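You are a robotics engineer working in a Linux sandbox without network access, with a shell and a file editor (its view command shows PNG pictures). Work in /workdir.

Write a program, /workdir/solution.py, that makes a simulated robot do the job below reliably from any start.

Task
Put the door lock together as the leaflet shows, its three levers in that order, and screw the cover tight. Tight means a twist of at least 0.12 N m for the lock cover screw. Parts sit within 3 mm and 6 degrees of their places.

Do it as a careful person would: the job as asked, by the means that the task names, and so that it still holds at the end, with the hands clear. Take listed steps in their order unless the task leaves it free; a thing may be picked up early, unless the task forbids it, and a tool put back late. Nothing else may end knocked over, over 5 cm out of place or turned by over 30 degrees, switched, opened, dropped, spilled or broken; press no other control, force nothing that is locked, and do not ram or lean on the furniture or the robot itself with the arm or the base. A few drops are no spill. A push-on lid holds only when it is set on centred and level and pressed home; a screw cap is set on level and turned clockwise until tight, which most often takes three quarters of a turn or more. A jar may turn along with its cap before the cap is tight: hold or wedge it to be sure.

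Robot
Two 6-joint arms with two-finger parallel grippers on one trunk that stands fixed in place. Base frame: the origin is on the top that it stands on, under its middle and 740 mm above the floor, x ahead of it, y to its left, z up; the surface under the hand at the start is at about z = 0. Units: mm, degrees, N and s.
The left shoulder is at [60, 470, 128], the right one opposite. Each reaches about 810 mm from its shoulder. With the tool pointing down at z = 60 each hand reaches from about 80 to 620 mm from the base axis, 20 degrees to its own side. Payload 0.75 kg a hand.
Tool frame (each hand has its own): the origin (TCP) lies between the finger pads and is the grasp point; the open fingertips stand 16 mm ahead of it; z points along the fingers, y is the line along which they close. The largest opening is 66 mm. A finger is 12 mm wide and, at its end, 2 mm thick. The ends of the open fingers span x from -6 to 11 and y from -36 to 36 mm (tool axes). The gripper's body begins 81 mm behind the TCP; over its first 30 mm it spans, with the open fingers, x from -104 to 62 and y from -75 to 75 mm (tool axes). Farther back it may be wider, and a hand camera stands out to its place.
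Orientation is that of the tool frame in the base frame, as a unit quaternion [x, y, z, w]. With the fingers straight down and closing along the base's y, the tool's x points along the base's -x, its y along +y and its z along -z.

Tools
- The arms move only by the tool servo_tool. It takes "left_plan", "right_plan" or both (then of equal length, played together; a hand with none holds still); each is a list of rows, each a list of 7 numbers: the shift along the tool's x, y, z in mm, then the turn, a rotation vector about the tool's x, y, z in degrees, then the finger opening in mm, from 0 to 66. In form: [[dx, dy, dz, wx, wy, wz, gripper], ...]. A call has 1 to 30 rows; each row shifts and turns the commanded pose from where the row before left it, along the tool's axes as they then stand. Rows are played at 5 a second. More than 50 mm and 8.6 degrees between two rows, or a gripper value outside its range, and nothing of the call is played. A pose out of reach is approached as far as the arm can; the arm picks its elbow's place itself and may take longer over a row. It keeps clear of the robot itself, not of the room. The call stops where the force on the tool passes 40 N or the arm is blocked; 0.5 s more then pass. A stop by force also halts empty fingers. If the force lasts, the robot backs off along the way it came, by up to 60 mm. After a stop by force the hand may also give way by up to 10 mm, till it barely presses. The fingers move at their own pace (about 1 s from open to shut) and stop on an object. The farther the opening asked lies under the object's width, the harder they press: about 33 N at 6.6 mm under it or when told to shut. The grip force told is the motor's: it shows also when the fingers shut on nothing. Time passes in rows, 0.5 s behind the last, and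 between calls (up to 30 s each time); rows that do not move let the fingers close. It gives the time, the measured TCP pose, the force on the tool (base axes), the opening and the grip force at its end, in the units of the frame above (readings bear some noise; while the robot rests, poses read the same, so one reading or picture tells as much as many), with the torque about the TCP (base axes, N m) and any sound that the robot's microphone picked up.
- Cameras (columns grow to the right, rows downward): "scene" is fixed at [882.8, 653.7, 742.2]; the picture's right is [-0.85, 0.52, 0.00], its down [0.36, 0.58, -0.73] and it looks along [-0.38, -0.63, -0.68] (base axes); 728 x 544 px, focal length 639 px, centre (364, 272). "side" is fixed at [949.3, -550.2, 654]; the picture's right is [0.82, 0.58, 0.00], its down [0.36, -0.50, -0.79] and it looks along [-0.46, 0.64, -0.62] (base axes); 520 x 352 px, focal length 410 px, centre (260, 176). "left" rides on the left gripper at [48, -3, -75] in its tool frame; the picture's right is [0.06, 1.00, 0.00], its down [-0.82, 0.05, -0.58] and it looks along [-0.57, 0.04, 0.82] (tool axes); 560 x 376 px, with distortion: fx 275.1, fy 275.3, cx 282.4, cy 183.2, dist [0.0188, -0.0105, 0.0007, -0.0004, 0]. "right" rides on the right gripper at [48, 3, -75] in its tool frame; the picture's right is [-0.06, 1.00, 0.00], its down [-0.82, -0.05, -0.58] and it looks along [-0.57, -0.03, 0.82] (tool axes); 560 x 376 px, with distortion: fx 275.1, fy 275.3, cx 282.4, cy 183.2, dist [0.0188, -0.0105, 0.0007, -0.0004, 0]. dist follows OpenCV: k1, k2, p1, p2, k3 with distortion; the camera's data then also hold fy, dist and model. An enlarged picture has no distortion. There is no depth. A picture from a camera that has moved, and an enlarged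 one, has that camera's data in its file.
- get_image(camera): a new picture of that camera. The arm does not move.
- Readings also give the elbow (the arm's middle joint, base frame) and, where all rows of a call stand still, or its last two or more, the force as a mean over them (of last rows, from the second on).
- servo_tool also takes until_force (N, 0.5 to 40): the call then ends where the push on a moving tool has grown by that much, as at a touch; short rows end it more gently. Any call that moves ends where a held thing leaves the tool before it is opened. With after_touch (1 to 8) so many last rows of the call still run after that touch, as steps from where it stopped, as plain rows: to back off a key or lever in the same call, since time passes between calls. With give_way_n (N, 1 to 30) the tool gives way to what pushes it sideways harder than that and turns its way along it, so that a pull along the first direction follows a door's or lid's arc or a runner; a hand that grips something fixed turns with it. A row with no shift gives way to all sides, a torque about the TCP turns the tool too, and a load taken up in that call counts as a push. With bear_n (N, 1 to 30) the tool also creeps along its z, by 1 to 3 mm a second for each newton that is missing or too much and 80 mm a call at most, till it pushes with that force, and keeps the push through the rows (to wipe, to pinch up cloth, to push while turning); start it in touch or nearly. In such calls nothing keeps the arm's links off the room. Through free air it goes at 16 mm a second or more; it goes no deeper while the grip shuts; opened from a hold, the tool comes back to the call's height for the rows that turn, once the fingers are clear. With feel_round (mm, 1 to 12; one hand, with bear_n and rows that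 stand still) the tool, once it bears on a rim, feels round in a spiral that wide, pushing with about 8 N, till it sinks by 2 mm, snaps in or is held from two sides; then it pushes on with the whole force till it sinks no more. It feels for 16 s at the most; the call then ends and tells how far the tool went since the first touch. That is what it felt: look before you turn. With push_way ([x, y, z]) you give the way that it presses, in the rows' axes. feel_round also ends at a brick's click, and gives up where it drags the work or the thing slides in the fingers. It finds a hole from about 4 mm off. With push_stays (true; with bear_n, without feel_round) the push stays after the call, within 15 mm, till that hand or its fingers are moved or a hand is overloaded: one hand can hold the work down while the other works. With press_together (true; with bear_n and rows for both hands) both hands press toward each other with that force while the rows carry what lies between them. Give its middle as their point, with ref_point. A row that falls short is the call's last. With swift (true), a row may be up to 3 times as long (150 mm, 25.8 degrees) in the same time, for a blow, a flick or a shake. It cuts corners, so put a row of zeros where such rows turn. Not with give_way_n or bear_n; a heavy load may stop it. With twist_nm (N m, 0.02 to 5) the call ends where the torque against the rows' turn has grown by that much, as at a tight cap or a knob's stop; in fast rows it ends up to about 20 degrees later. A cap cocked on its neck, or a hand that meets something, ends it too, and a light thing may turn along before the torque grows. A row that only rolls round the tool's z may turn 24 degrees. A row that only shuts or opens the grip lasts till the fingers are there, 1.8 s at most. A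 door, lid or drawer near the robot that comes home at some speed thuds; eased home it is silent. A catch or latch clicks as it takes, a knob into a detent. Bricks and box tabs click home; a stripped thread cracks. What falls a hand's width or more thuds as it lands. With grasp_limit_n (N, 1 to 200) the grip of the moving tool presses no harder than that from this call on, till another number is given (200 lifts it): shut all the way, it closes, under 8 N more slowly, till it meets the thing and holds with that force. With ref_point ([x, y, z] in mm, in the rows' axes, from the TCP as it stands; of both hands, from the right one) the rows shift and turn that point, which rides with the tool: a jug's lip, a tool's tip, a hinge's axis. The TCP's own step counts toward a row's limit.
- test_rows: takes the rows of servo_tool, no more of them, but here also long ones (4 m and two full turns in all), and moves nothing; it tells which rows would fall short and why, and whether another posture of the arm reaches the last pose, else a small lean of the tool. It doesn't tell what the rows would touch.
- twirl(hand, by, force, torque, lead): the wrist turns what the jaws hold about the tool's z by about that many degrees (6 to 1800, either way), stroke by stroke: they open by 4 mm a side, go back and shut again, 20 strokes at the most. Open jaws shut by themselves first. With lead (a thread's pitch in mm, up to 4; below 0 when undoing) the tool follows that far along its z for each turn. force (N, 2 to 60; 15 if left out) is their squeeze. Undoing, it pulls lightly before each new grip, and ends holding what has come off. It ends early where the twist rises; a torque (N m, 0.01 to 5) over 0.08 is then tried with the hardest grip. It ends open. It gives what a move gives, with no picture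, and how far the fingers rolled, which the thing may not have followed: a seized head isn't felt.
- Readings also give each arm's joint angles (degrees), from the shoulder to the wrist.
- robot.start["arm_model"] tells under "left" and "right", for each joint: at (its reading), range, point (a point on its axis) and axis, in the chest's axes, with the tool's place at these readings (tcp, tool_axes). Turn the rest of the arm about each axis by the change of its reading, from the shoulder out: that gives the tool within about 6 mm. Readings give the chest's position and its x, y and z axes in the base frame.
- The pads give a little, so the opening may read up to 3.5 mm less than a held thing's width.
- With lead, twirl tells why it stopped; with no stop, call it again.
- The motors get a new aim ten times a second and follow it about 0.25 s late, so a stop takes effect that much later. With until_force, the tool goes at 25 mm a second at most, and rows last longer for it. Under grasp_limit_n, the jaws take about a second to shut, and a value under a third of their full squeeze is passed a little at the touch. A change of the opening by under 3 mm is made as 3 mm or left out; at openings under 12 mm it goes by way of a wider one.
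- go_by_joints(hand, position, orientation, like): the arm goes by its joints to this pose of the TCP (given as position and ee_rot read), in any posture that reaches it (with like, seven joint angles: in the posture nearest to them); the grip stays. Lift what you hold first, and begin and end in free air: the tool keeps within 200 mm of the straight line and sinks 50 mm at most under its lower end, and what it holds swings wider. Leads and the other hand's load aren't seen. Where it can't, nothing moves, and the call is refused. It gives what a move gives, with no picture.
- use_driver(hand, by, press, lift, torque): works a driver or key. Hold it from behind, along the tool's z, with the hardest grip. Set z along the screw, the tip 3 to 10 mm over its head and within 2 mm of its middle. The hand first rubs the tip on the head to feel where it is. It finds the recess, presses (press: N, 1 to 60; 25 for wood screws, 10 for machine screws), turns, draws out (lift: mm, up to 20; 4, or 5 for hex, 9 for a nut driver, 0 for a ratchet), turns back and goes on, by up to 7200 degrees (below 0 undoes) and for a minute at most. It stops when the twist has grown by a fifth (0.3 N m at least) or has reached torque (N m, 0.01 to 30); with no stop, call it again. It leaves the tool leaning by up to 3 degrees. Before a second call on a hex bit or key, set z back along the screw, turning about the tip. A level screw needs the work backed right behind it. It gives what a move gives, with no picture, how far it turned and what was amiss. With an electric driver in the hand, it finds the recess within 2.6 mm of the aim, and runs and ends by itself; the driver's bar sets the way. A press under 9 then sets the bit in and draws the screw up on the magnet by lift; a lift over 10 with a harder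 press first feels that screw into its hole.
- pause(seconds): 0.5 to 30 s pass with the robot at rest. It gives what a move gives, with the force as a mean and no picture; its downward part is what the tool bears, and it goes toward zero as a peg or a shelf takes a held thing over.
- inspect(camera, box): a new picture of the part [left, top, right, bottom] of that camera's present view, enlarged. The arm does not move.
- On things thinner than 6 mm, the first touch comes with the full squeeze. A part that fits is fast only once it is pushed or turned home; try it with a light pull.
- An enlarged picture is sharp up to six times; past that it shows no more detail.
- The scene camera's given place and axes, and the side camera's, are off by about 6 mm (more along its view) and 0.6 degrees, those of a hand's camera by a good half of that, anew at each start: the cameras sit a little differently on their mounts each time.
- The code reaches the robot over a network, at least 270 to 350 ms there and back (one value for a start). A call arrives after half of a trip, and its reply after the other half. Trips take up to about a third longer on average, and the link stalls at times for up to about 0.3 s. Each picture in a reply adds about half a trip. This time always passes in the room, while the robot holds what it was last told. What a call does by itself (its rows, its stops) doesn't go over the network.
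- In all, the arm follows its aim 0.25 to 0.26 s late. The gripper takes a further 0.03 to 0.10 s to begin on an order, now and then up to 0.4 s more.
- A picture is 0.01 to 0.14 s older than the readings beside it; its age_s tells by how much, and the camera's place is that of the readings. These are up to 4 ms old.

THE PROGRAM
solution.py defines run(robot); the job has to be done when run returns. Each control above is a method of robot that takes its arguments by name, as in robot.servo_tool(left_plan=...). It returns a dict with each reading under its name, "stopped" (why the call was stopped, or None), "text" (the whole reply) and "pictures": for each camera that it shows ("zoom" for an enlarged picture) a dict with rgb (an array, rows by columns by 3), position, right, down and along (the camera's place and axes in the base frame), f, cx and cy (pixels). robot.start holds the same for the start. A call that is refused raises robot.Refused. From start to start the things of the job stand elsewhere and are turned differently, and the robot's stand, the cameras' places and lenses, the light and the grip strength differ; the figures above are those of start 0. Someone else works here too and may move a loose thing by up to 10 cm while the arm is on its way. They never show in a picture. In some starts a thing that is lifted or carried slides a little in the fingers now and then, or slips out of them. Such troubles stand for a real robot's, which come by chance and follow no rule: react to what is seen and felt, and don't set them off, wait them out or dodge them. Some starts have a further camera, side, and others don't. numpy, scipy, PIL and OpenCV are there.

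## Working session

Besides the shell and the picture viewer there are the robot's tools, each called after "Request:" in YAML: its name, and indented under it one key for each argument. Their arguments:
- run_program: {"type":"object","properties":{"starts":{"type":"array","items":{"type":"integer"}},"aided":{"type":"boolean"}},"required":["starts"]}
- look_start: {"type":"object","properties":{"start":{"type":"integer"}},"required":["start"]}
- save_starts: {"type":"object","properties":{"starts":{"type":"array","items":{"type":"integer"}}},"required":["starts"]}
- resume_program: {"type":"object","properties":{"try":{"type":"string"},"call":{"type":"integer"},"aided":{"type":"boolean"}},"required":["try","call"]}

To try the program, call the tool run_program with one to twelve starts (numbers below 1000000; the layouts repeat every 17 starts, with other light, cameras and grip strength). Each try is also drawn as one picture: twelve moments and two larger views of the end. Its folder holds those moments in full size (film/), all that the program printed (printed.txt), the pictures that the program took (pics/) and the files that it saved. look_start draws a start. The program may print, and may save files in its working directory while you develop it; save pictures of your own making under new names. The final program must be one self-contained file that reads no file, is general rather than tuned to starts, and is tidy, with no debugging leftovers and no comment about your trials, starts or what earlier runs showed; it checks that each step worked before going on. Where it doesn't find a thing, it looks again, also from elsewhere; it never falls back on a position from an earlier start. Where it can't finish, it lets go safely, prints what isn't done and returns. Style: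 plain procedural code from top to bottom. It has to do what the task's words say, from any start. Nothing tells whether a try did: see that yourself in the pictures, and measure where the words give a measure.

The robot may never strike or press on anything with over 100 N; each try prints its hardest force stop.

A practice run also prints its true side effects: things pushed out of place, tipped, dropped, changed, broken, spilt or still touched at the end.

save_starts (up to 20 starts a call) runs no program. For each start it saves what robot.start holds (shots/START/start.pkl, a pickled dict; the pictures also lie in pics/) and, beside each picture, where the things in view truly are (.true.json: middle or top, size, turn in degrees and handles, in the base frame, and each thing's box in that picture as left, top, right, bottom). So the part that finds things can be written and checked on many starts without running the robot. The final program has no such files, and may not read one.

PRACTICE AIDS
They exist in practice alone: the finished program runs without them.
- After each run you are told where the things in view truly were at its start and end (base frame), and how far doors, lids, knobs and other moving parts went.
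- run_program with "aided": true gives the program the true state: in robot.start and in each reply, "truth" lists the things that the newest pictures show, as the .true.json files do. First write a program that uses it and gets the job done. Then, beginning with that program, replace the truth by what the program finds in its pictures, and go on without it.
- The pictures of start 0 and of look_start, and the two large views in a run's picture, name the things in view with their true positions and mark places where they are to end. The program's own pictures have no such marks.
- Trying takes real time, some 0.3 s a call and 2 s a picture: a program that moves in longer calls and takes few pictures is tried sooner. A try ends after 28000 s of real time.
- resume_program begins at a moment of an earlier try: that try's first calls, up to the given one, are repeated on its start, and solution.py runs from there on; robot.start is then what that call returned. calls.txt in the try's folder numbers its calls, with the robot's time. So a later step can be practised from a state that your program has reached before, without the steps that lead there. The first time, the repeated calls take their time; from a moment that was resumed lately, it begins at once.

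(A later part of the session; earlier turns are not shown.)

```bash
cd /workdir; cat src/72_find.py src/75_paths.py src/78_locate.py src/80_grips.py
```

```text
# ---------------------------------------------------------------- finding things

SURE, LIKELY = 0.68, {"leaflet": 0.5, "parts board": 0.36, "tool board": 0.36, "case": 0.45}
HEIGHTS = {"case": 25, "parts board": 9, "tool board": 9, "leaflet": 0}


def lying(name, point, attitude, yaw):
    """A thing in this attitude with its middle over the point."""
    if name in HEIGHTS:
        return shift(*point[:2], 0) @ rz(yaw)
    return shift(*point) @ rz(yaw) @ attitude @ shift(*-MIDDLES[name])


def known_parts(name):
    """The placed models of the things that may be mistaken for this one."""
    return [(MODELS[other], place(other)) for other in things() if other not in FURNITURE[:3] and name not in chain(other)
            and not (closed() and other in PARTS[:8])]


def riders_of(name, T):
    return [(MODELS[other], T @ state[other]) for other in things() if carrier[other] == name]


def spots(name, view, middle, reach):
    """Places within reach of middle that look most like the thing, the best first."""
    if name == "leaflet":
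        return [np.array([middle[0], y, 0]) for y in (0, 80, -80, 160, -160)]
    middle, grain = np.r_[middle[:2], HEIGHTS.get(name, 13)], float(np.clip(SIZES[name] / 20, 1.2, 6))
    flat = flatten(view, middle, reach + SIZES[name], grain, known_parts(name))
    poses = [lying(name, middle, ATTITUDES[name][0][0], yaw) for yaw in range(0, 360, 20 if name in SCREWS else 10)]
    found = sweep(flat, name, poses, reach, 40, False)
    points = [(score, shift(*apply(T, MIDDLES[name])[:2], middle[2])) for score, T in found]
    points = [T[:3, 3] for _, T in distinct(points, 10 if SIZES[name] < 16 else 6, 8 + 0.3 * SIZES[name], 1)]
    higher = [on_plane(view, project(view, point), 50 if closed() else 36) for point in points]
    return [high if name not in HEIGHTS and over("case", high) else low for low, high in zip(points, higher)]


def height_of(name, T):
    """How far a thing at T is above the bench, the furniture or the closed case."""
    grounds = [other for other in FURNITURE[:3] + ["cover"] * closed() if other in state]
    return room(MODELS[name], T, [(MODELS[other], place(other), radius_of(other)) for other in grounds])


def rested(name, T, eye):
    """T slid down the line of sight until the thing rests."""
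    ray = unit(apply(T, MIDDLES[name]) - eye)
    T = shift(*ray * (60 - corners_of(name, T)[:, 2].min()) / ray[2]) @ T
    for _ in range(9):
        T = shift(*ray * height_of(name, T)) @ T
    return T


def rated(name, view, T, spread, prior):
    """Fit a thing from T: its score, pose and information."""
    share, length, T, info = fit_thing(name, T, view, prior, spread, neighbours(name, T), T)
    boundless = dict(view, blinds=[], centre=view["centre"] + 5000, size=view["size"] + 10000)
    full = edge_geometry(MODELS[name], T, boundless, showing(MODELS[name], T, boundless, riders_of(name, T)))[3].sum()
    score = share * (0.4 + 0.6 * painted(name, T, view)) * min(1, 0.3 + length / max(full, 1))
    if SIZES[name] < 16:
        score -= 0.12 * (over("case", T[:3, 3]) and not closed())
        score -= any(apart(MODELS[name], T, *other, 0) < -2.5 for other in known_parts(name))
    return score, T, info


def first_spread(name, resting):
    return np.array((25, 25, 0.2, 0.05, 0.05, 8) if name in FURNITURE else (8, 8, 1 if resting else 4, 15, 15, 15))


def search(name, view, point, attitudes):
    """The best fit of a thing near the point, in any of these attitudes and at any turn."""
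    size, eye = SIZES[name], view["pose"][:3, 3]
    grain, reach = float(np.clip(size / 36, 0.45, 3.5)), min(8 + 0.35 * size, 45)
    flat = flatten(view, point, 1.15 * size + reach, grain, known_parts(name))
    yaws = np.arange(76, 105, 4) if name == "leaflet" else np.arange(0, 360, max(np.degrees(3 * grain / size), 4))
    if name == "case" and closed():
        yaws = yaws[np.abs(wrap(yaws - heading(place(name)[:3, 0]))) < 80]
    poses = [lying(name, point, attitude, yaw) for attitude in attitudes for yaw in yaws]
    loose, firm = (np.diag(1.0 / first_spread(name, resting) ** 2) for resting in (False, True))
    starts = [T if name in HEIGHTS else rested(name, T, eye) for _, T in sweep(flat, name, poses, reach, 14 if name in SCREWS else 6)]
    best = max((rated(name, view, T, 2 * grain, loose) for T in starts), key=lambda item: item[0])
    resting = best if name in HEIGHTS else rated(name, view, rested(name, best[1], eye), grain, firm)
    return resting if resting[0] > best[0] - 0.08 or height_of(name, best[1]) < -2 else best


def find_with(name, camera, middle, reach):
    """Look for a thing around middle with one camera, and enter it if it is there."""
    size, results = SIZES[name], []
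    wide = zoom(camera, np.r_[middle[:2], HEIGHTS.get(name, 13)] + fence(reach, reach, 0), size if name == "leaflet" else size / 2)
    points = [point for point in spots(name, wide, middle, reach)
              if not any(norm(point[:2] - other[:2]) < 12 for other in now["mistaken"].get(name, []))]
    for point in points:
        view = wide if name == "leaflet" else zoom(camera, point, 14 + 1.35 * size)
        results.append((*search(name, view, point, ATTITUDES[name][0]), view, point))
        if results[-1][0] > SURE:
            break
    results.sort(key=lambda item: -item[0])
    for *_, view, point in results[:3]:
        if len(ATTITUDES[name]) > 1 and max(item[0] for item in results) < SURE:
            results.append((*search(name, view, point, ATTITUDES[name][1]), view, point))
    score, T, info, view, _ = max(results, key=lambda item: item[0], default=(0,) * 5)
    if score < LIKELY.get(name, 0.55):
        return False
    enter(name, view, T, info)
    return True


def enter(name, view, T, info):
    """Take a thing to be where a search found it. The brass lever is the same either way up."""
    if name == "brass lever" and T[2, 2] < 0:
        T = T @ shift(0, 0, 3) @ rx(180)
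    believe(name, T, first_spread(name, False))
    accept(name, view, T, info)


def zones_for(name):
    """The middles of the bench's quarters, the one where the thing is expected first."""
    if name == "leaflet":
        return [np.array([180, 0, 0])]
    side = 0 if name == "case" else 1 if name in ("tool board", "driver", "cover", *SCREWS) else -1
    return [np.array([475, y, 0]) for y in sorted((-270, 0, 300), key=lambda y: abs(y - 280 * side))]


def fixed_cameras():
    return [camera for camera in now["lenses"] if camera not in HANDS]


def find_from_afar(name, zones):
    return any(find_with(name, camera, middle, 190) for middle in zones for camera in fixed_cameras())
# ---------------------------------------------------------------- keeping clear


def load_of(hand):
    return next((name for name in things() if carrier[name] == hand), None)


def surroundings(*left_out):
    """The placed models of everything that does not ride on a hand."""
    return [(MODELS[name], place(name), radius_of(name)) for name in things()
            if name not in left_out and carrier[name] not in HANDS]


def other_hand(hand):
    return HANDS[hand == "left"]


def partner(hand):
    """The other hand as an obstacle."""
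    return [(gripper(66), tip(other_hand(hand)), 220)]


def room(model, T, scene, far=30.0):
    """The gap between a placed model and the bench or anything in the scene."""
    corners = apply(T, model["corners"])
    low, high = corners.min(0), corners.max(0)
    far = min(far, low[2])
    for other, pose, radius in scene:
        if (pose[:3, 3] + radius + max(far, 0) > low).all() and (pose[:3, 3] - radius - max(far, 0) < high).all():
            far = apart(model, T, other, pose, far)
    return far


def arm_room(hand, wrists):
    """The gap between the arm's links and the leaflet, the one thing tall enough to meet them, by the place of the wrist."""
    if "leaflet" not in state:
        return np.full(wrists.shape[:-1], 100.0)
    start, upper = shoulder[hand][:3, 3], norm(UPPER)
    way, span = unit(wrists - start), norm(wrists - start, axis=-1, keepdims=True).clip(60, 590)
    along = (upper ** 2 + span ** 2 - FORE ** 2) / (2 * span)
    elbows = start + along * way + np.sqrt(upper ** 2 - along ** 2) * unit(UP - way * way[..., 2:])
    points = np.concatenate([np.linspace(start, elbows, 12)[4:], np.linspace(elbows, start + span * way, 8)[1:]])
    local = apply(inv(place("leaflet") @ shift(0, -96, 0) @ rx(60.6)), points)
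    return norm((np.abs(local) * (1, 0, 0) + local * (0, 1, 1) - (210, 304, 0)).clip(0), axis=-1).min(0) - 40


def brushing(hand, wrists):
    """The cost of an arm that comes close to the leaflet."""
    return ((12 - arm_room(hand, wrists)).clip(0) / 10) ** 2


def strain(hand, T):
    """0 for a pose that the arm holds with ease, rising to 1 at the limits of its reach and joints."""
    q = solve(hand, T) - state[hand][:6]
    margin = np.minimum(q - LIMITS[0], LIMITS[1] - q).min(-1)
    return np.nan_to_num(np.max([0 * margin, (58 - q[..., 2]) / 32, 1 - margin / 12, (32 - q[..., 4]) / 18], axis=0), nan=9)


def raised(q, degrees):
    return q + np.array([0, -1, 0.2, 0, 0.8, 0]) * degrees


def ways_to(hand, T):
    """The knots of ever higher ways to T, in joint readings."""
    start, goal = joints[hand], readings_for(hand, T)
    yield [start, goal]
    for lift in (4, 8, 14, 22, 32):
        yield [start, raised(start, lift), raised(goal, lift), goal]
    with contextlib.suppress(Trouble):
        up, down = (readings_for(hand, shift(0, 0, 70) @ pose) for pose in (tip(hand), T))
        for lift in (0, 14, 32):
            yield [start, up, raised(up, lift), raised(down, lift), down, goal]


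def travel(hand, T, width=None):
    """Go to T by the joints, as high above the things as it takes."""
    scene, load = surroundings() + partner(hand), load_of(hand)
    model = gripper(round(max(width or opening[hand], width_of(hand))))

    def free(q):
        pose = links(hand, q + joint_errors(hand, q))[2]
        least = room(model, pose, scene)
        return np.r_[room(MODELS[load], pose @ state[load], scene, least) if load else least, arm_room(hand, wrist_of(pose)) / 2]

    needed, choices = np.min([free(joints[hand]) - 1, free(readings_for(hand, T)) - 1, (20, 6)], axis=0), []
    for knots in ways_to(hand, T):
        path = [q for a, b in zip(knots, knots[1:]) for q in joint_path(hand, a, b)]
        choices.append(((needed - np.min([free(q) for q in path], axis=0)).clip(0).sum(), path))
        if choices[-1][0] == 0:
            break
    play(hand, min(choices, key=lambda item: item[0])[1], width)


def park(hand):
    now["witnesses"].discard(hand)
    T = shift(330, 560 * np.sign(shoulder[hand][1, 3]), 200) @ DOWN
    if not near(tip(hand), T, 30, 15):
        travel(hand, T)


def make_way_for(hand):
    park(other_hand(hand))


def nearer_hand(point):
    return min(HANDS, key=lambda hand: norm(point[:2] - shoulder[hand][:2, 3]))


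def facing_pose(hand, point, lean, roll, veer=0.0):
    """The hand at the point, leaning outward from its shoulder and rolled about its own axis."""
    return shift(*point) @ rz(heading(point - shoulder[hand][:3, 3]) + veer) @ ry(-lean) @ rz(roll) @ DOWN


def lookout(hand, point, distance, lean=0):
    """A free pose from which the hand's camera sees the point between the open fingers, from about that far and that lean."""
    mount, poses, costs = state[hand + " camera"], [], []
    for farther, leant, (roll, veer) in itertools.product((0, 30, 70, 120), range(0, 50, 8),
                                                          ((0, 0), (-40, 0), (40, 0), (180, 0), (0, -25), (0, 25))):
        sight = apply(shift(*mount[:3, 3]) @ ry(-20), (0, 0, distance + farther))
        poses.append(facing_pose(hand, point, leant, roll, veer) @ shift(*-sight))
        costs.append(abs(leant - lean) / 30 + farther / 40 + (abs(roll) + abs(veer)) / 60)
    poses, scene, marks = np.array(poses), surroundings(), point + np.vstack([dots((-8, 8), (-8, 8), 0), (0, 0, 15)])
    hard, eyes = strain(hand, poses), np.repeat((poses @ mount)[:, :3, 3], len(marks), axis=0)
    screens = [(silhouette(20, False), tip(other_hand(hand)))]
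    screens += [(model, T) for model, T, radius in scene if radius > 70 and depth_in(model["solids"], apply(inv(T), point)) < 0]
    covered = [hidden(model, apply(inv(T), np.tile(marks, (len(poses), 1))), apply(inv(T), eyes), 2) for model, T in screens]
    costs = costs + hard + brushing(hand, wrist_of(poses)) + 3 * np.any(covered, axis=0).reshape(len(poses), -1).mean(1)
    for k in np.argsort(costs):
        if hard[k] < 0.8 and room(gripper(66), poses[k], scene) >= 24 and room(gripper(66), poses[k], partner(hand), 60) >= 60:
            return poses[k]
    raise Trouble("the %s hand finds no place to look from" % hand)


def call_witness(hand, point):
    """Have the other hand's camera watch from the side what this hand does at the point."""
    other = other_hand(hand)
    if other not in now["witnesses"]:
        with contextlib.suppress(Trouble):
            travel(other, lookout(other, point, 320, 40), 66)
            now["witnesses"].add(other)
# ---------------------------------------------------------------- looking until a thing is found


def look_over(point, distance=230, lean=0, hand=None):
    """Bring a hand's camera, the nearer one's if none is named, over a point."""
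    hand = hand or nearer_hand(point)
    make_way_for(hand)
    travel(hand, lookout(hand, point, distance, lean), None if load_of(hand) else 66)
    return hand


def look_at_furniture(camera, point, reach):
    """See anew the boards and the case, which slide easily, where they come within reach of a point."""
    for name in FURNITURE[:3]:
        if name in state and depth_in(MODELS[name]["solids"][:1], apply(inv(place(name)), (*point[:2], 5))) > -reach:
            any(look_at(camera, name, LIKELY[name], adrift(name, *astray)) for astray in ((4, 2), (25, 8)))


def find_in_seat(name, camera, point):
    """Whether a thing that was lost near its seat is in it, or lies askew in it."""
    base = BASES.get(name)
    if base not in state or norm((place(base) @ SEATS[name])[:2, 3] - point[:2]) > 40:
        return False
    for sunk in (0, 2.4, 4.8) if name in SCREWS else (0,):
        believe(name, shift(0, 0, -sunk) @ SEATS[name], (1, 1, 1, 3, 3, 3), on=base)
        view = look_at(camera, name, 0.45 if name == "driver" else 0.6)
        if view and (name not in LEVERS or painted(name, place(name), view) > 0.62) and (judge(name) or name in PLAY):
            return True
    forget(name)
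    return False


def find_from_close_by(name, point, reach, lean=0):
    try:
        hand = look_over(np.r_[point[:2], 15], 330 if name in FURNITURE else 230, lean)
    except Trouble:
        return False
    if name not in FURNITURE:
        look_at_furniture(hand, point, 60)
    return find_in_seat(name, hand, point) or find_with(name, hand, point, reach)


def comb(name, zones):
    return any(find_from_close_by(name, zone + (x, y, 0), 110) for zone in zones for x in (-70, 80) for y in (-85, 85))


def locate(name):
    """Find a thing that is unknown or was missed: around its last place, then all over the bench, from afar and from close by."""
    if name in state and name not in now["missed"]:
        return
    last, zones = now["missed"].pop(name, None), zones_for(name)
    if name not in FURNITURE:
        forget(name)
    if last is not None:
        if any(find_from_close_by(name, last, 125, lean) for lean in (0, 40)):
            return
        now["mistaken"].setdefault(name, []).append(last)
    for hand in HANDS:
        park(hand)
    if not find_from_afar(name, zones if last is None else [last] + zones) and not comb(name, zones):
        now["missed"][name], now["mistaken"][name] = zones[0] if last is None else last, []
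        raise Trouble("the %s is nowhere to be seen" % name)


def examine(hand, name):
    """See a thing from close by and, unless it is in its seat, whether it rather lies another way up or round."""
    view = insist(hand, name, 0.45, adrift(name, 5, 4))
    if judge(name):
        return
    T, middle, firm = place(name), shift(*MIDDLES[name]), np.diag(1.0 / first_spread(name, True) ** 2)
    twins = [T @ middle @ flip(180) @ inv(middle) for flip in (rx, ry, rz)]
    twins = [shift(0, 0, corners_of(name)[:, 2].min() - corners_of(name, twin)[:, 2].min()) @ twin for twin in twins]
    score, rivals = rated(name, view, T, 0.3, firm)[0], [rated(name, view, twin, 1.5, firm) for twin in twins]
    if score < 0.72:
        rivals += [search(name, view, apply(T, MIDDLES[name]), attitudes) for attitudes in ATTITUDES[name]]
    best = max(rivals, key=lambda item: item[0])
    if best[0] > max(score + 0.03, 0.55):
        enter(name, view, *best[1:])


def survey():
    """Calibrate the hands' cameras and learn where everything lies; what stays hidden is sought again when its turn comes."""
    for hand in HANDS:
        park(hand)
        calibrate_fingers(hand)
    for name in FURNITURE:
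        if name not in state:
            find_from_afar(name, zones_for(name))
    locate("tool board")
    believe("driver", SEATS["driver"], (1, 1, 1, 3, 3, 3), on="tool board")
    now["home"].add("driver")
    loose = ["cover", *LEVERS[::-1], "dead bolt", "latch", "follower", "spring", *SCREWS]
    for name in loose:
        if name not in state:
            find_from_afar(name, zones_for(name)[:1])
    for name in ("tool board", "case", "parts board"):
        locate(name)
        look_at(look_over(place(name)[:3, 3] + 20 * UP), name, 0.36)
    for name in loose:
        if name in SCREWS and name in state and not look_at(look_over(place(name)[:3, 3]), name, 0.55, adrift(name, 3, 10)):
            forget(name)
        if name not in state:
            comb(name, zones_for(name)[:1])
    return True
# ---------------------------------------------------------------- ways to hold a thing, and its seat in the case


def pinches(points, spins, width, depths, leans=range(-50, 51, 10), cost=0.0):
    """Rows of (pose of the fingertips on the thing, its width there, cost); a deep grip is better than a shallow one."""
    return [(shift(*point) @ spin @ ry(lean) @ rz(flip) @ DOWN @ shift(0, 0, depth), width, cost + (max(depths) - depth) / 6)
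            for point, spin, lean, flip, depth in itertools.product(points, spins, leans, (0, 180), depths)]


def around(axis, step=15):
    return [axis(a) for a in range(0, 360, step)]


ROUND = range(-180, 180, 10)
GRIPS = {
    "latch": pinches(dots((-12, -4, 6), 0, 4.6), around(rx, 180), 8.1, (-0.5, 1, 2.5), ROUND)
    + pinches(dots((-12, -4, 6), 0, 4.6), [rx(90), rx(-90)], 9.3, (0.5, 2)),
    "follower": pinches([(0, 0, 12)], around(rz), 16.1, (0, 2, 4))
    + pinches([(0, 0, 7.8)], [rz(90)], 32, (1.5, 3), ROUND, 1.0) + pinches([(0, 0, 3)], [rx(180)], 14.1, (1.5,), cost=0.5)
    + pinches([(0, 0, 10.9)], [T @ ry(a) @ shift(-4.5, 0, 0) for T in around(rz) for a in (45, 55, 65, 80)], 16.1, (0.5,), [0], 1.0),
    "spring": pinches([(0, 0, 0)], around(rx, 10), 9.8, (1, 2.2)),
    "dead bolt": pinches(dots((-36, -33), 0, 9), [rx(0)], 21.8, (0, 1.5)) + pinches([(-52, 0, 7)], [rx(0)], 21.8, (0, 3), cost=0.8)
    + pinches([(-38, 0, 6.2)], around(rx, 180), 21.8, (0, 3), ROUND, 0.6) + pinches([(-38, 0, 6.2)], [rx(90), rx(-90)], 12.5, (0, 4)),
    **dict.fromkeys(LEVERS, [grip for x, cost in ((-17, 0), (-21, 0.2), (-4, 2)) for depths, more in (((2.5, 3.5), 0), ((0.2, 1.1), 1.5))
                             for grip in pinches([(x, 0, 1.5)], around(rx, 180), 20.2, depths, ROUND, cost + more)]
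                    + pinches([(5, 0, 1.5)], [rx(90), rx(-90)], 3, (0, 3))),
    "cover": pinches([(2, 2, 9)], around(rz), 22.2, (0, 2, 4)),
    **dict.fromkeys(SCREWS, pinches([(0, 0, 11.8)], around(rz, 10), 9, (0.7, 1.7, 2.7), range(0, 121, 8))
                    + pinches([(0, 0, 4.3)], around(rz, 10), 4.7, (1.3,), (64, 76, 88, 100, 125, 140, 155), 0.5)
                    + pinches([(0, 0, 7)], [T @ rx(-76) for T in around(rz, 10)], 15, (2.4,), (-15, 0, 15), 1.0)),
    "driver": [(T @ shift(TIP[0, 3], 0, 0), *rest) for T, *rest in pinches([(0, 0, 72)], around(rz, 180), 32.2, (8,), [0])]
    + pinches([(0, 0, 72)], around(rz), 33.3, (4,), range(20, 91, 10), 1.0),
    "case": pinches(dots((-58, -30, 0, 30, 58), (-45.5, 45.5), 40), [rz(0)], 3, (4, 7), range(-40, 41, 10))
    + pinches(dots(71.5, (-30, 0, 30), 40), [rz(90)], 3, (4, 7), range(-40, 41, 10))}
GRIPS = {name: tuple(map(np.array, zip(*rows))) for name, rows in GRIPS.items()}

FROM_BEHIND = np.where(np.arange(len(GRIPS["driver"][0])) < 4, 0, np.inf)

PARTS = ["latch", "follower", "spring", "dead bolt", *LEVERS, "cover", *SCREWS]
SEATS = {"latch": shift(-32.8, 27, FLOOR + 0.7), "follower": shift(2, 2, FLOOR) @ rz(45.5), "spring": shift(36.7, 27.1, FLOOR + 4.9),
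         "dead bolt": shift(-26, -26, FLOOR), **{name: shift(-5, -26, FLOOR + 3 + 3 * k) for k, name in enumerate(LEVERS)},
         "cover": shift(0, 0, WALL + 0.2), **{name: shift(x, y, 41) for name, (x, y) in zip(SCREWS, SCREW_HOLES)},
         "driver": shift(59, 75, 9.5) @ rz(12) @ ry(4) @ rz(78)}
BASES = {**dict.fromkeys(PARTS, "case"), "driver": "tool board"}
ALIKE = {"follower": around(rz, 180), "spring": [a @ b for a in around(rz, 180) for b in around(rx, 10)],
         **dict.fromkeys(SCREWS + ["driver"], around(rz, 10))}
# The ways in which a part can shift in its seat.
PLAY = {**dict.fromkeys(["latch", "dead bolt"], [shift(x, 0, 0) for x in (-2, 0, 3)]), "follower": [rz(a) for a in (-8, 0, 10)],
        "spring": [np.eye(4), shift(0, 0, 5) @ ry(24), shift(0, 0, 5) @ ry(-24)],
        **dict.fromkeys(LEVERS, [shift(25, 0, 0) @ rz(a) @ shift(-25, 0, 0) for a in (-3.5, 0, 3.5)])}
# How high above its seat a part may be let go, and by how much it may be rolled on its way in.
DROPS = {"spring": (2.5, 3.5, 4.5), "dead bolt": (0, 1.5, 3, 4.5), **dict(zip(LEVERS, ((5, 6.5, 8), (2, 3.5, 5), (0, 1.5, 2.5, 3.5, 4.5))))}
ROLLS = {"latch": (0, -4, 4), "dead bolt": (0, -4, 4), **dict.fromkeys(LEVERS, (0, -5, 5))}


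def rough_grips(name):
    """Level pinches across a thing just as it lies, for when none of its proper grips can be had."""
    T, rows = place(name), []
    skin, middle = apply(T, MODELS[name]["skin"]), apply(T, GRIPS[name][0][:, :3, 3].mean(0))
    for yaw, aside, height in itertools.product(range(0, 180, 15), (0, -3, 3), (0.8, 3, 6, 9, 12)):
        base = shift(*middle[:2], skin[:, 2].min() + height) @ rz(yaw) @ shift(aside, 0, 0)
        x, y, z = apply(inv(base), skin).T
        held = (np.abs(x) < 7) & (z > 0)
        across = y[held]
        if len(across) and np.ptp(across) < 45 and z[held].max() > min(height, 4):
            spins = [inv(T) @ base @ shift(0, (across.min() + across.max()) / 2, 0) @ ry(lean) @ shift(0, 0, abs(lean) / 12)
                     for lean in (0, -15, 15, -30, 30)]
            rows += pinches([(0, 0, 0)], spins, np.ptp(across), (0,), [0], np.ptp(across) / 4 + abs(aside) / 4 + height / 4)
    return tuple(map(np.array, zip(*rows)))


def slant(T):
    """The cost of a hand that leans, above all sideways or with its camera low."""
    lean, side = np.degrees(np.arccos((-T[..., 2, 2]).clip(-1, 1))), np.degrees(np.arcsin(np.abs(T[..., 2, 1]).clip(0, 1)))
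    return np.where(lean < 58, (lean / 40) ** 3 + np.minimum((side / 7) ** 2, side / 12) + T[..., 2, 0].clip(None, 0) ** 2, np.inf)


def relief(points):
    """The height of what stands on the bench around these points, the case and the leaflet apart."""
    heights = np.zeros((400, 250), np.uint8)
    bodies = [apply(place(name), body) for name in things() if not set(chain(name)) & {"case", "leaflet", *HANDS}
              for body in MODELS[name]["bodies"]]
    for body in sorted(bodies, key=lambda body: body[:, 2].max()):
        cv2.fillConvexPoly(heights, cv2.convexHull((body[:, :2] / 4 + (0, 200)).round().astype(np.int32)), body[:, 2].max())
    cells = np.nan_to_num(points[..., :2] / 4 + (0, 200)).round().astype(int).clip(0, (249, 399))
    return cv2.dilate(heights, np.ones((7, 7)))[cells[..., 1], cells[..., 0]]


def body_room(T):
    """The gap between the corners of the gripper's body and the bench, the leaflet or the things that stand about."""
    points = np.vstack([BODY, fence(83, 75, -97) - (25, 0, 0)]) @ np.swapaxes(T[..., :3, :3], -1, -2) + T[..., None, :3, 3]
    gaps = points[..., 2] - (relief(points) - 10.0).clip(0)
    if "leaflet" in state:
        gaps = np.minimum(gaps, -depth_in(MODELS["leaflet"]["solids"], apply(inv(place("leaflet")), points)))
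    return gaps.min(-1)


def effort(hand, T):
    """The cost of holding the hand at T, or at each pose of a stack."""
    hard = strain(hand, T)
    return np.where((hard < 0.85) & (body_room(T) > 12), 4 * hard ** 2, np.inf) + slant(T) + brushing(hand, wrist_of(T))


def seatings(name):
    """The poses, in its base's frame, in which a thing may be brought to its seat."""
    return np.array([SEATS[name] @ rx(roll) @ alike for roll in ROLLS.get(name, [0]) for alike in ALIKE.get(name, [np.eye(4)])])


def around_seat(name):
    """A thing's base with the parts that go in before it, in the base's frame."""
    before = PARTS[:PARTS.index(name)] if name in PARTS else []
    return [(MODELS[other], SEATS.get(other, np.eye(4)), radius_of(other)) for other in [BASES[name]] + before]


def drop_for(name, seating, grip, width):
    """How high above its seat a part in this grip is best let go, and the cost of the fingers' want of room there."""
    scene, choices = around_seat(name), []
    for drop in DROPS.get(name, [0]):
        free = room(gripper(round(width + 1.5)), shift(0, 0, drop) @ seating @ grip, scene, 2.5)
        choices.append((tightness(free) + drop / 8, drop))
        if free >= 2.5:
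            break
    return min(choices)


def tightness(free, wanted=2.5):
    return np.inf if free < 0.1 else max(wanted - free, 0) ** 2 / 4


@functools.cache
def seatable(name):
    """Rows of (grip, pose of the fingertips in the base's frame, cost) that bring a thing to its seat."""
    poses, widths, _ = GRIPS[name]
    known, out = {}, []
    for seating in seatings(name):
        tips = seating @ poses
        for k in np.flatnonzero((tips[:, 2, 2] < -0.55) & (np.abs(tips[:, 2, 1]) < 0.088)):
            key = tuple(tips[k].round(1).flat)
            if key not in known:
                cost, drop = drop_for(name, seating, poses[k], widths[k]) if fits_between(name, poses[k], widths[k]) else (np.inf, 0)
                known[key] = shift(0, 0, drop) @ tips[k], cost
            if known[key][1] < np.inf:
                out.append((k, *known[key]))
    return tuple(map(np.array, zip(*out)))


def fits_between(name, pose, width):
    """Whether the fingers touch the thing only where they are meant to."""
    return name == "spring" or apart(fingers(round(width + 1, 1)), pose, MODELS[name], np.eye(4), 1) > 0
```

```bash
cd /workdir; cat src/82_pick.py src/83_regrasp.py src/84_seat.py src/86_case.py
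```

```text
# ---------------------------------------------------------------- picking up and putting down


def backed(T, mm):
    """T moved up by mm, square to the line along which the fingers close."""
    return shift(*unit(UP - T[2, 1] * T[:3, 1]) * mm) @ T


def grip_room(name, pose, width, scene):
    """The cost of the fingers' want of room in taking this grip on a thing, and the opening to come with."""
    T, choices = place(name) @ pose, []
    free = room(gripper(round(width)), T, scene, 2.5) if fits_between(name, pose, width) else 0
    for spare, cost in ((15, 0), (9, 0.4), (5, 1.2)) if free > 0.1 else ():
        model, beside = gripper(round(width + spare)), 4
        for mm in (4, 9, 18, 30, 45):
            beside = room(model, backed(T, mm), scene + [(MODELS[name], place(name), radius_of(name))], beside)
        under = room(model, T, scene, free)
        choices.append((tightness(under) / 2 + tightness(beside, 4) + cost, round(width + spare)))
        if beside == 4 and under >= free - 0.2:
            break
    return min(choices, default=(np.inf, 66))


def best_grip(hand, name, grips, later):
    """The best of these grips on a thing, with its cost; later is what each grip costs afterwards."""
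    poses, widths, extra = grips
    costs, scene, best = extra + later + effort(hand, place(name) @ poses), surroundings(name), dict(cost=np.inf)
    for k in np.argsort(costs):
        if costs[k] >= best["cost"]:
            break
        cost, width = grip_room(name, poses[k], widths[k], scene)
        if costs[k] + cost < best["cost"]:
            best = dict(cost=costs[k] + cost, pose=poses[k], width=widths[k], least=widths[k] - 4.5, opening=width)
    return best


def seat_costs(hand, name):
    """What it costs to bring a part to its seat, for each grip."""
    k, tips, costs = seatable(name)
    out = np.full(len(GRIPS[name][0]), np.inf)
    np.minimum.at(out, k, costs + effort(hand, place(BASES[name]) @ tips))
    return out


def miss(name, why):
    now["missed"][name] = place(name)[:3, 3]
    raise Trouble("the %s %s" % (name, why))


def insist(camera, name, least, astray=np.zeros(6)):
    return look_at(camera, name, least, astray) or miss(whole(name), "is not where it was")


def reach_for(hand, name, grip):
    """Bring the open fingers to a grip, looking at the thing on the way down."""
    def pose():
        return place(name) @ grip["pose"]
    planned, model, scene = pose(), gripper(grip["opening"]), surroundings(name)
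    wide = max([grip["opening"]] + [width for width in (36, 50, 66) if room(gripper(width), backed(planned, 45), scene) >= 12])
    if wide < 66:
        set_fingers(hand, wide)
    travel(hand, backed(planned, 45), wide)
    insist(hand, name, 0.42 if name in ("case", "cover") else 0.5, adrift(name, 3, 4))
    if not near(planned, pose(), 30, 12) or room(model, backed(pose(), 4), surroundings(name), 1) < 0:
        raise Trouble("the %s lies otherwise than it seemed" % name)
    glide(hand, backed(pose(), 16), 15, width=grip["opening"])
    settle(hand, backed(pose(), 14), 2.5, 4, 2)
    insist(hand, name, 0.42, adrift(name, 1.5, 2))
    glide(hand, backed(pose(), 3), 6)
    under = apply(pose(), model["corners"])[:, 2].min() - corners_of(name)[:, 2].min() + lift_of(name)
    if name in LEVERS + SCREWS and abs(lift_of(name)) < 3 and under < 2.5:
        # A thin thing is taken with the fingertips resting on what it lies on.
        settle(hand, shift(0, 0, 2.5 - under) @ pose(), 1, 1, 1.2, 12)
        glide(hand, shift(0, 0, -1.5 - under) @ pose(), 2, free=False)
    else:
        settle(hand, pose(), 1.2, 0.7, 1.2, 12)


def grasp(hand, name, grip):
    """Shut the fingers on the thing."""
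    if not grip["least"] < set_fingers(hand, 0, 3) < grip["width"] + 2.5:
        loosen(whole(name), adrift(whole(name), 3, 8))
        raise Trouble("the fingers did not get hold of the %s" % name)


def pick(hand, name, grip):
    reach_for(hand, name, grip)
    now["home"].discard(name)
    grasp(hand, name, grip)
    axis = place(name)[:3, 2]
    way = 55 * axis if name == "driver" and axis[2] > 0.9 else 35 * UP
    hand_over(name, hand)
    loosen(name, (0.8, 1.2, 0.8, 2, 2, 3))
    glide(hand, shift(*way) @ tip(hand), 8, free=False)
    check_load(hand, name)
    now["fumbles"][name] = 0
    now["hemmed"].discard(name)


def check_load(hand, name):
    """See how the thing now lies in the fingers."""
    loosen(name, (0.3, 0.1, 0.3, 0.3, 1, 0.3))
    if width_of(hand) < 0.5 or not any(look_at(hand, name, 0.38, adrift(name, *astray)) for astray in ((2, 4), (6, 14))):
        raise Trouble("the %s is not in the fingers as it should be" % name)


def let_go(hand, width, onto=None):
    """Open the fingers without a jerk and draw them up."""
    relax(hand)
    load = load_of(hand)
    if load:
        hand_over(load, onto)
        loosen(load, (0.8, 0.8, 1.5, 2, 2, 2))
    set_fingers(hand, min(width, 66), 3)
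    start = tip(hand)
    play(hand, [readings_for(hand, backed(start, mm)) for mm in (4, 8, 13, 20, 30, 42)], free=False)
# ---------------------------------------------------------------- putting a thing down to take it anew

YAWS = np.array(around(rz))
# Pairs of an attitude in which a thing may be let go on the bench, and the one in which it then comes to rest.
TOPPLES = [(rx(roll), rx(0)) for roll in (0, -20, 20, -40, 40, -55, 55)] + [(ry(pitch), rx(0)) for pitch in (-20, 20, -68, 68, -76, 76)]
RESTS = {
    "follower": TOPPLES[:3] + [(rx(side * roll), rx(side * 90)) for side in (-1, 1) for roll in (90, 105)],
    "spring": [(T, T) for T in around(rx, 10)], "cover": TOPPLES[:1],
    "driver": [(rx(98) @ T, rx(98) @ T) for T in around(rz)],
    **dict.fromkeys(["latch", "dead bolt"], TOPPLES), **dict.fromkeys(LEVERS, TOPPLES + [(rx(180), rx(180))]),
    **dict.fromkeys(SCREWS, [(rx(tilt) @ T, rx(76) @ T) for T in around(rz, 10) for tilt in (56, 76, 110)])}
TOLL = 3.0


def gaps_on_bench(points, bodies):
    """How far these points, given as complex numbers, are from the footprints of the bodies."""
    free = np.ones((700, 500), np.uint8)
    for corners in bodies:
        cv2.fillConvexPoly(free, cv2.convexHull((corners[:, :2] / 2 + (0, 350)).round().astype(np.int32)), 0)
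    gaps = 2 * cv2.distanceTransform(free, cv2.DIST_L2, 5).clip(0, 500)
    return gaps[(points.imag / 2 + 350).round().astype(int).clip(0, 699), (points.real / 2).round().astype(int).clip(0, 499)]


def free_spot(hand, name):
    """A bare place on the bench or a board, near the thing, where the hand can lean in any direction."""
    points = (np.arange(280, 571, 10)[:, None] + 1j * np.arange(-500, 501, 10)).ravel()
    others = [corners_of(other) for other in things() if other != name and carrier[other] not in HANDS]
    tall = [corners for corners in others if corners[:, 2].max() > 40]
    costs = ((SIZES[name] + 30 - gaps_on_bench(points, others)).clip(0) * 8 + (150 - gaps_on_bench(points, tall)).clip(0)
             + np.abs(np.abs(points - complex(*shoulder[hand][:2, 3])) - 360) + 0.2 * np.abs(points - complex(*place(name)[:2, 3])))
    return shift(points[costs.argmin()].real, points[costs.argmin()].imag, 0)


def on_bench(name, attitude):
    T = attitude @ shift(*-MIDDLES[name])
    return shift(0, 0, -corners_of(name, T)[:, 2].min()) @ T


def footing(name, attitude, spot):
    """Where a thing in this attitude is put down, and how far the fingers can go below it there.

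    An upturned lever goes on the follower's ring, where fingers that lean enough to turn it over can take it."""
    if name in LEVERS and attitude[2, 2] < -0.9:
        return place("parts board") @ shift(55, -30, 13.5), 4.5
    return spot, 0.0


def spot_costs(hand, name, spot, attitude, grips, widths):
    """The cost, by yaw and grip, of holding a thing on the spot; and by grip, how high it has to be for the fingers' sake."""
    tips, (spot, below) = on_bench(name, attitude) @ grips, footing(name, attitude, spot)
    drops = (0.8 - below - tips[:, 2, 3] + 5 * np.abs(tips[:, 2, 0]) + (widths / 2 + 5) * np.abs(tips[:, 2, 1])).clip(0)
    costs, good = np.full((len(YAWS), len(grips)), np.inf), (slant(tips) < 7) & (drops < 7)
    costs[:, good] = effort(hand, spot @ YAWS[:, None] @ tips[good])
    return costs, drops


def put_costs(hand, name, spot, later, grips, widths):
    """The cost, by way of resting, yaw and grip, of putting a thing down and taking it again; and the drops."""
    poses, spans, extra = GRIPS[name]
    useful, rows = np.isfinite(later), []
    for attitude, rest in RESTS[name]:
        costs, drops = spot_costs(hand, name, spot, attitude, grips, widths)
        if np.isfinite(costs).any():
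            again, lifts = spot_costs(hand, name, spot, rest, poses[useful], spans[useful])
            costs += (again + (extra + later)[useful] + np.where(lifts > 0, np.inf, 0)).min(1, initial=np.inf)[:, None]
        rows.append((costs + TOLL + drops / 3 + norm(gap(attitude, rest)) / 40, drops))
    return tuple(map(np.array, zip(*rows)))


def detour_costs(hand, name, spot, later):
    """What each grip costs afterwards, if the thing may be put down once more on its way."""
    return np.minimum(later, put_costs(hand, name, spot, later, *GRIPS[name][:2])[0].min((0, 1)))


def put_plan(hand, name, spot, later):
    """The cost and pose of the best way to put down a thing as it lies in the fingers."""
    grip, scene = inv(state[name]), surroundings(name)
    costs, drops = (table[..., 0] for table in put_costs(hand, name, spot, later, grip[None], np.array([width_of(hand)])))
    for way, yaw in zip(*np.unravel_index(np.argsort(costs, axis=None)[:40], costs.shape)):
        attitude = RESTS[name][way][0]
        T = shift(0, 0, drops[way] + 0.5) @ footing(name, attitude, spot)[0] @ YAWS[yaw] @ on_bench(name, attitude)
        if costs[way, yaw] < np.inf and room(gripper(width_of(hand) + 6), shift(0, 0, 4) @ T @ grip, scene) > 3:
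            return costs[way, yaw], T
    return np.inf, None


def put_down(hand, name, T):
    """Set the held thing on the bench at T, and see where it comes to rest."""
    goal = T @ inv(state[name])
    travel(hand, shift(0, 0, 25) @ goal)
    glide(hand, shift(0, 0, 3) @ goal, 8)
    settle(hand, goal, 5, 1, 3, free=False)
    let_go(hand, width_of(hand) + 8)
    now["missed"][name] = place(name)[:3, 3]


def rake(hand, name):
    """Draw a thing that offers no grip toward open ground, with the shut fingertips on top of it."""
    model, T, scene = MODELS[name], place(name), surroundings(name)
    rise = apply(T, model["bodies"][0].mean(0)) + np.outer(np.arange(0, 40, 0.5), UP)
    top = rise[np.argmax(depth_in(model["solids"], apply(inv(T), rise)) < 0)]
    skin, ways = apply(T, model["skin"]), np.exp(1j * np.radians(np.arange(0, 360, 15)))
    bodies = [apply(pose, body) for other, pose, _ in scene for body in other["bodies"]]
    bodies = [body for body in bodies if body[:, 2].max() > skin[:, 2].min() + 2]
    gaps = sum(gaps_on_bench(skin[:, :2] @ (1, 1j) + mm * ways[:, None], bodies).min(1).clip(0, 30) for mm in (8, 20, 35))
    pull = shift(35 * ways[gaps.argmax()].real, 35 * ways[gaps.argmax()].imag, 0)
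    poses = np.array([facing_pose(hand, top, lean, roll) for lean in (0, 15, 30) for roll in range(-135, 180, 45)])
    costs = effort(hand, poses) + [tightness(min(room(gripper(0), end @ pose, scene) for end in (np.eye(4), pull))) for pose in poses]
    if costs.min() < np.inf:
        start = poses[costs.argmin()]
        set_fingers(hand, 0)
        travel(hand, backed(start, 30))
        glide(hand, backed(start, 5), 8)
        settle(hand, backed(start, 3), 1.5, 1)
        glide(hand, backed(start, -6), 2, free=False)
        glide(hand, pull @ backed(start, -6), 4, free=False)
        let_go(hand, 0)
    miss(name, "offers the %s hand no grip" % hand)
# ---------------------------------------------------------------- bringing a thing to its seat

# The height above its seat at which a thing first meets its base, and how far off its seat it may be left.
ENTRIES = {"latch": 15, "follower": 4.6, "spring": 12.3, "dead bolt": 22, **dict(zip(LEVERS, (19, 16, 13))), "cover": 6.2,
           **dict.fromkeys(SCREWS, 5.2), "driver": 36}
SLACK = {**dict.fromkeys(PARTS, (2.4, 5)), "latch": (2, 5), "follower": (2.4, 4.5), "spring": (2.8, 6), "cover": (2, 1.6),
         **dict.fromkeys(SCREWS, (2.5, 12)), "driver": (8, 14)}
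LANDED = 2.6    # a thing that stops less than this above its goal has arrived


def seat_plan(hand, name, options):
    """The cost, pose and drop of the best of these ways to seat a thing as it lies in the fingers."""
    grip = inv(state[name])
    costs, choices = effort(hand, place(BASES[name]) @ options @ grip), []
    for i in np.argsort(costs)[:4]:
        cost, drop = drop_for(name, options[i], grip, width_of(hand) + 1)
        choices.append((costs[i] + cost, options[i], drop))
    return min(choices, key=lambda item: item[0])


def look_at_seat(hand, name):
    """See the held thing and the base under it in the same light."""
    base = BASES[name]
    seat = corners_of(name, place(base) @ SEATS[name])
    check_load(hand, name)
    loosen(base, adrift(base, 0.2, 0.1))
    if name == "cover":
        seen = look_from_afar(name, base)
    else:
        view = zoom(hand, np.vstack([seat, corners_of("case")[8:16]]), 10) if base == "case" else zoom(hand, seat, 40)
        seen = observe(base, view, 0.42, adrift(base, 1, 1))
    if not seen:
        miss(base, "is not where it was")
    if name in SCREWS:
        look_from_afar(name, "cover")
        view = zoom(hand, np.vstack([seat, corners_of(name)]), 5)
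        observe(name, view, 0.45)
        observe("cover", view, 0.55, adrift(base, 1, 0))


def look_from_afar(name, base):
    """See a thing together with its base by each camera that stands off. Tells whether any shows the base."""
    seen = False
    for camera in fixed_cameras() + list(now["witnesses"]):
        view = zoom(camera, np.vstack([corners_of(name), corners_of(base)]), 8)
        seen |= observe(base, view, 0.48, adrift(whole(base), 1, 0.5))
        observe(name, view, 0.55 if name in SCREWS else 0.48)
    return seen


def sink(hand, goal, beyond):
    """Lower the hand to goal and this far beyond in short steps, bearing lightly and steering where it catches."""
    push, caught, left = np.zeros(2), 0, gap(goal, tip(hand))[2]
    while left > 0.7 - beyond and caught < (2 if left < LANDED else 5):
        play(hand, [readings_for(hand, shift(*push, max(left - 3.5 - min(caught, 1), -0.3 - beyond)) @ goal)], free=False)
        off = gap(goal, tip(hand))
        push, caught = (push / 2, 0) if left - off[2] > 0.8 else ((push - 0.7 * off[:2]).clip(-4, 4), caught + 1)
        left = off[2]


def offsets_for(name):
    """How far along the case from its seat a part goes in, and is left.

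    The latch goes in with its tail clear of the guides and is then drawn out; the spring goes midway between that tail and its stop."""
    if name == "spring" and "latch" in state:
        return (np.clip((inv(place("case")) @ place("latch") - SEATS["latch"])[0, 3], -1, 3) / 2,) * 2
    return (1.3, -1.0) if name == "latch" else (0.0, 0.0)


def insert(hand, name, seating, drop):
    """Lower the held thing into its seat and let it go. Where it catches, look again and try a little aside."""
    def goal(height, aside=0j):
        return place(BASES[name]) @ shift(aside.real, aside.imag, height) @ seating @ inv(state[name])
    travel(hand, goal(ENTRIES[name] + 16))
    if name in SCREWS + ["cover"]:
        call_witness(hand, place(name)[:3, 3] - 20 * UP)
    look_at_seat(hand, name)
    entering, staying = offsets_for(name)
    for aside in entering + np.r_[0, 0, 1.6 * np.exp(2.5j * np.arange(5))]:
        glide(hand, goal(ENTRIES[name] + 5), 6, free=False)
        look_at_seat(hand, name)
        settle(hand, goal(ENTRIES[name] + 2.5, aside), 0.7, 1.5, 0.6, 10)
        sink(hand, goal(drop, aside), 0 if name in LEVERS else 1.5)
        look_at_seat(hand, name)
        if gap(goal(drop), tip(hand))[2] < LANDED:
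            break
    else:
        raise Trouble("the %s does not go down into its seat" % name)
    if name in ("latch", "spring", "dead bolt"):
        settle(hand, goal(drop + gap(goal(drop), tip(hand))[2] + 0.2, staying), 0.7, 1.5, 2, 6, free=False)
    let_go(hand, width_of(hand) + 5, BASES[name])


def nearest_seat(name):
    """Of the poses in which a thing is in its seat, the one most like the pose that it has."""
    T = inv(place(BASES[name])) @ place(name)
    return max((SEATS[name] @ alike for alike in ALIKE.get(name, [np.eye(4)])), key=lambda seat: (seat * T)[:3, :3].sum())


def seat_error(name):
    """How far a thing is from its seat, in mm and degrees; a screw or the driver may be lower."""
    step = gap(nearest_seat(name), inv(place(BASES[name])) @ place(name))
    if name in SCREWS + ["driver"]:
        return norm(step[:3].clip((-np.inf, -np.inf, 0))), angle(place(name)[:3, 2], UP)
    return norm(step[:3]), norm(step[4:] if name == "spring" else step[3:])


def judge(name):
    """Note whether a thing that has just been seen is in its seat; the cover is then one with the case."""
    now["home"].discard(name)
    if all(np.less(seat_error(name), SLACK[name])):
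        now["home"].add(name)
        hand_over(name, BASES[name])
        if name == "cover":
            believe(name, SEATS[name], (0.2, 0.2, 0.1, 0.05, 0.05, 0.2), on="case")
    return name in now["home"]


def seated(name):
    return name in now["home"] and name not in now["missed"]


def review(hand, name):
    """Look, with open fingers, at how a thing has come to rest on its base."""
    set_fingers(hand, 66, 4)
    if name == "cover":
        look_from_afar(name, "case")
        look_over(place(name)[:3, 3], 280, 25, hand)
    look_at(hand, BASES[name], 0.42, adrift(BASES[name], 1, 1))
    insist(hand, name, 0.42, adrift(name, 2, 5))
    if name in SCREWS or not judge(name):
        look_from_afar(name, BASES[name])
        judge(name)
# ---------------------------------------------------------------- bringing the case within a hand's reach


def carried(cells, points):
    """For each (x, y, yaw) of the case, where these points of its plan, given as complex numbers, come to lie."""
    return cells[:, :1] + 1j * cells[:, 1:2] + points * np.exp(1j * np.radians(cells[:, 2:]))


def span_costs(hand, cells, tips, costs):
    """For each (x, y, yaw) of the case, the least cost of having the hand at any of these poses in the case's frame."""
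    wrists, order = wrist_of(tips), np.argsort(costs)
    order = order[np.unique((wrists[order] / 18).round(), axis=0, return_index=True)[1]]
    toward = (complex(*shoulder[hand][:2, 3]) - cells[:, 0] - 1j * cells[:, 1]) * np.exp(-1j * np.radians(cells[:, 2]))
    spans = distance.cdist(np.column_stack([toward.real, toward.imag, np.full(len(cells), shoulder[hand][2, 3])]), wrists[order])
    return (costs[order] + np.interp(spans, (550, 570, 583, 592, 598, 700), (0, 0.3, 1, 2.2, 8, 60))).min(1)


def work_costs(hand, names, cells):
    """For each (x, y, yaw) of the case, the cost of fitting these parts with this hand."""
    total = np.zeros(len(cells))
    for name in names:
        seats = carried(cells, complex(*SEATS[name][:2, 3]))
        total += brushing(hand, np.column_stack([seats.real, seats.imag, np.full(len(cells), 270)]))
        k, tips, costs = seatable(name)
        poses, _, extra = GRIPS[name]
        picks = np.minimum(effort(hand, place(name) @ poses), 3) if name in state else 0 * extra
        total += span_costs(hand, cells, tips, costs + extra[k] + picks[k] + slant(tips))
        if name in SCREWS:
            total += 2 * span_costs(hand, cells, (SEATS[name] @ shift(0, 0, 14) @ GRIPS["driver"][0])[:1], np.zeros(1))
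    return total


def bench_room(cells):
    """For each (x, y, yaw) of the case, its gap to the other things, how far it crowds them, and how far it hinders a grip."""
    ends = np.array([95 + 70j, -95 + 70j, -95 - 70j, 95 - 70j])
    points = carried(cells, np.linspace(ends, np.roll(ends, 1), 14, endpoint=False).ravel())
    others = {name for name in things() if not set(chain(name)) & {"case", *HANDS}}
    boards, leaflet, loose, hemmed = (gaps_on_bench(points, [corners_of(name) for name in others & set(group)]).min(1)
                                      for group in (FURNITURE[1:3], ["leaflet"], SEATS, now["hemmed"]))
    return (np.min([boards, leaflet, loose], axis=0), np.max([16 - boards, 24 - leaflet, 30 - loose], axis=0).clip(0),
            np.maximum(34 - loose, 70 - hemmed).clip(0))


def case_route(hand, names):
    """Poses that take the case, clear of the other things, to where the hand can fit these parts best."""
    T = place("case")
    steps = np.arange(-18, 19)
    grid = np.stack(np.meshgrid(T[0, 3] + 10 * steps, T[1, 3] + 12 * steps, heading(T[:3, 0]) + 6 * steps, indexing="ij"), -1)
    here = (18, 18, 18)
    gaps, crowding, hindrance = (table.reshape(grid.shape[:3]) for table in bench_room(grid.reshape(-1, 3)))
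    allowed = (gaps >= min(4, gaps[here])) & (grid[..., 0] <= max(T[0, 3], 520))
    toll = np.where(allowed, crowding ** 2 / 1200, np.inf)
    moves = np.stack(np.meshgrid(*[(-1, 0, 1)] * 3, indexing="ij"), -1)
    fares = norm(moves * (0.04, 0.05, 0.12), axis=-1)
    costs = np.full(gaps.shape, np.inf)
    costs[here] = 0
    for _ in range(36):
        costs = np.minimum(costs, ndimage.grey_erosion(costs, structure=-fares, mode="nearest") + toll)
    reached = np.isfinite(costs)
    totals = costs + 1.3 * (costs > 0) + hindrance ** 2 / 100
    totals[reached] += work_costs(hand, names, grid[reached]) + (crowding[reached] - crowding[here]).clip(0) ** 2 / 120
    route = [np.unravel_index(totals.argmin(), totals.shape)]
    while route[-1] != here:
        nearby = [tuple(cell) for cell in (route[-1] + moves.reshape(-1, 3)).clip(0, 36)]
        route.append(min((costs[cell] + fare, cell) for cell, fare in zip(nearby, fares.flat) if cell != route[-1])[1])
    return [shift(*grid[cell][:2], 0) @ rz(grid[cell][2]) for cell in route[-2::-1]]


def slide_case(step, pivot):
    """Take it that the case went along with this step of a point on it."""
    state["case"] = shift(*pivot[:2] + step[:2], 0) @ rz(step[5]) @ shift(*-pivot[:2], 0) @ state["case"]
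    slip = np.r_[np.radians(np.cross(UP, state["case"][:3, 3] - pivot)), UP] * (2 + 0.3 * abs(step[5]) + 0.1 * norm(step[:3]))
    loosen("case", np.outer(slip, slip) + np.diag([2.0, 2.0, 0, 0, 0, 0]))


def case_grip(hand, handle, route):
    """The best grip for leading the case along the route."""
    T = place("case")
    grips = inv(T) @ place(handle) @ GRIPS[handle][0]
    step = gap(T, route[min(5, len(route) - 1)])
    spin, arms = 65 * np.radians(step[5]), grips[:, :3, 3] @ T[:3, :3].T
    twist = np.abs(65 * spin - np.cross(arms, step[:3])[:, 2]) / np.hypot(norm(step[:2]), spin)
    efforts = np.array([effort(hand, pose @ grips) for pose in route[:14]])
    return best_grip(hand, handle, GRIPS[handle], 2 * efforts.clip(0, 6).mean(0) + efforts[:4].max(0) / 4 + twist / 20)


def drag_case(hand, handle, grip, route):
    """Lead the case along as much of the route as one grip allows."""
    reach_for(hand, handle, grip)
    grasp(hand, handle, grip)
    hold, unloaded, stuck = inv(place("case")) @ place(handle) @ grip["pose"], bias[hand], 0
    try:
        while route and stuck < 4:
            T, start = place("case"), tip(hand)
            left = np.array([norm(gap(T, pose) * (1, 1, 0, 0, 0, 1.5)) for pose in route])
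            route = route[left.argmin():]
            stuck = 0 if left.argmin() else stuck + 1
            if len(route) == 1 and left.min() < 6:
                break
            ahead = route[min(2, len(route) - 1)]
            goal = ahead @ inv(T) @ start
            goal = frame((rz(gap(start, goal)[5] + heading(start[:2, 1]) - heading((T @ hold)[:2, 1])) @ T @ hold)[:3, :3],
                         np.r_[goal[:2, 3], (T @ hold)[2, 3]])
            if effort(hand, goal) == np.inf or room(gripper(width_of(hand)), goal, surroundings(*PARTS, "case")) < 3:
                break
            doubt[hand] = 3 * SCATTER ** 2
            glide(hand, goal, 8)
            slide_case(gap(start, tip(hand)), start[:3, 3])
            if not any(look_at(camera, "case", 0.45) for camera in fixed_cameras() + [hand]):
                break
    finally:
        bias[hand] = unloaded
        let_go(hand, grip["opening"])
        loosen("case", (1.5, 1.5, 0, 0, 0, 1.5))
    insist(hand, "case", 0.42, adrift("case", 3, 3))


def bring_case(hand, names):
    """Move the case, by a wall or by the cover's boss, until the hand can fit these things with ease."""
    handle = "cover" if seated("cover") else "case"
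    for _ in range(6):
        route = case_route(hand, names)
        if not route:
            return
        grips = {mover: case_grip(mover, handle, route) for mover in HANDS}
        mover = min(HANDS, key=lambda mover: grips[mover]["cost"] + 2 * (mover != hand))
        if grips[mover]["cost"] == np.inf:
            return
        make_way_for(mover)
        drag_case(mover, handle, grips[mover], route)
        for camera in fixed_cameras():
            look_at_furniture(camera, place("case")[:3, 3], 140)
```

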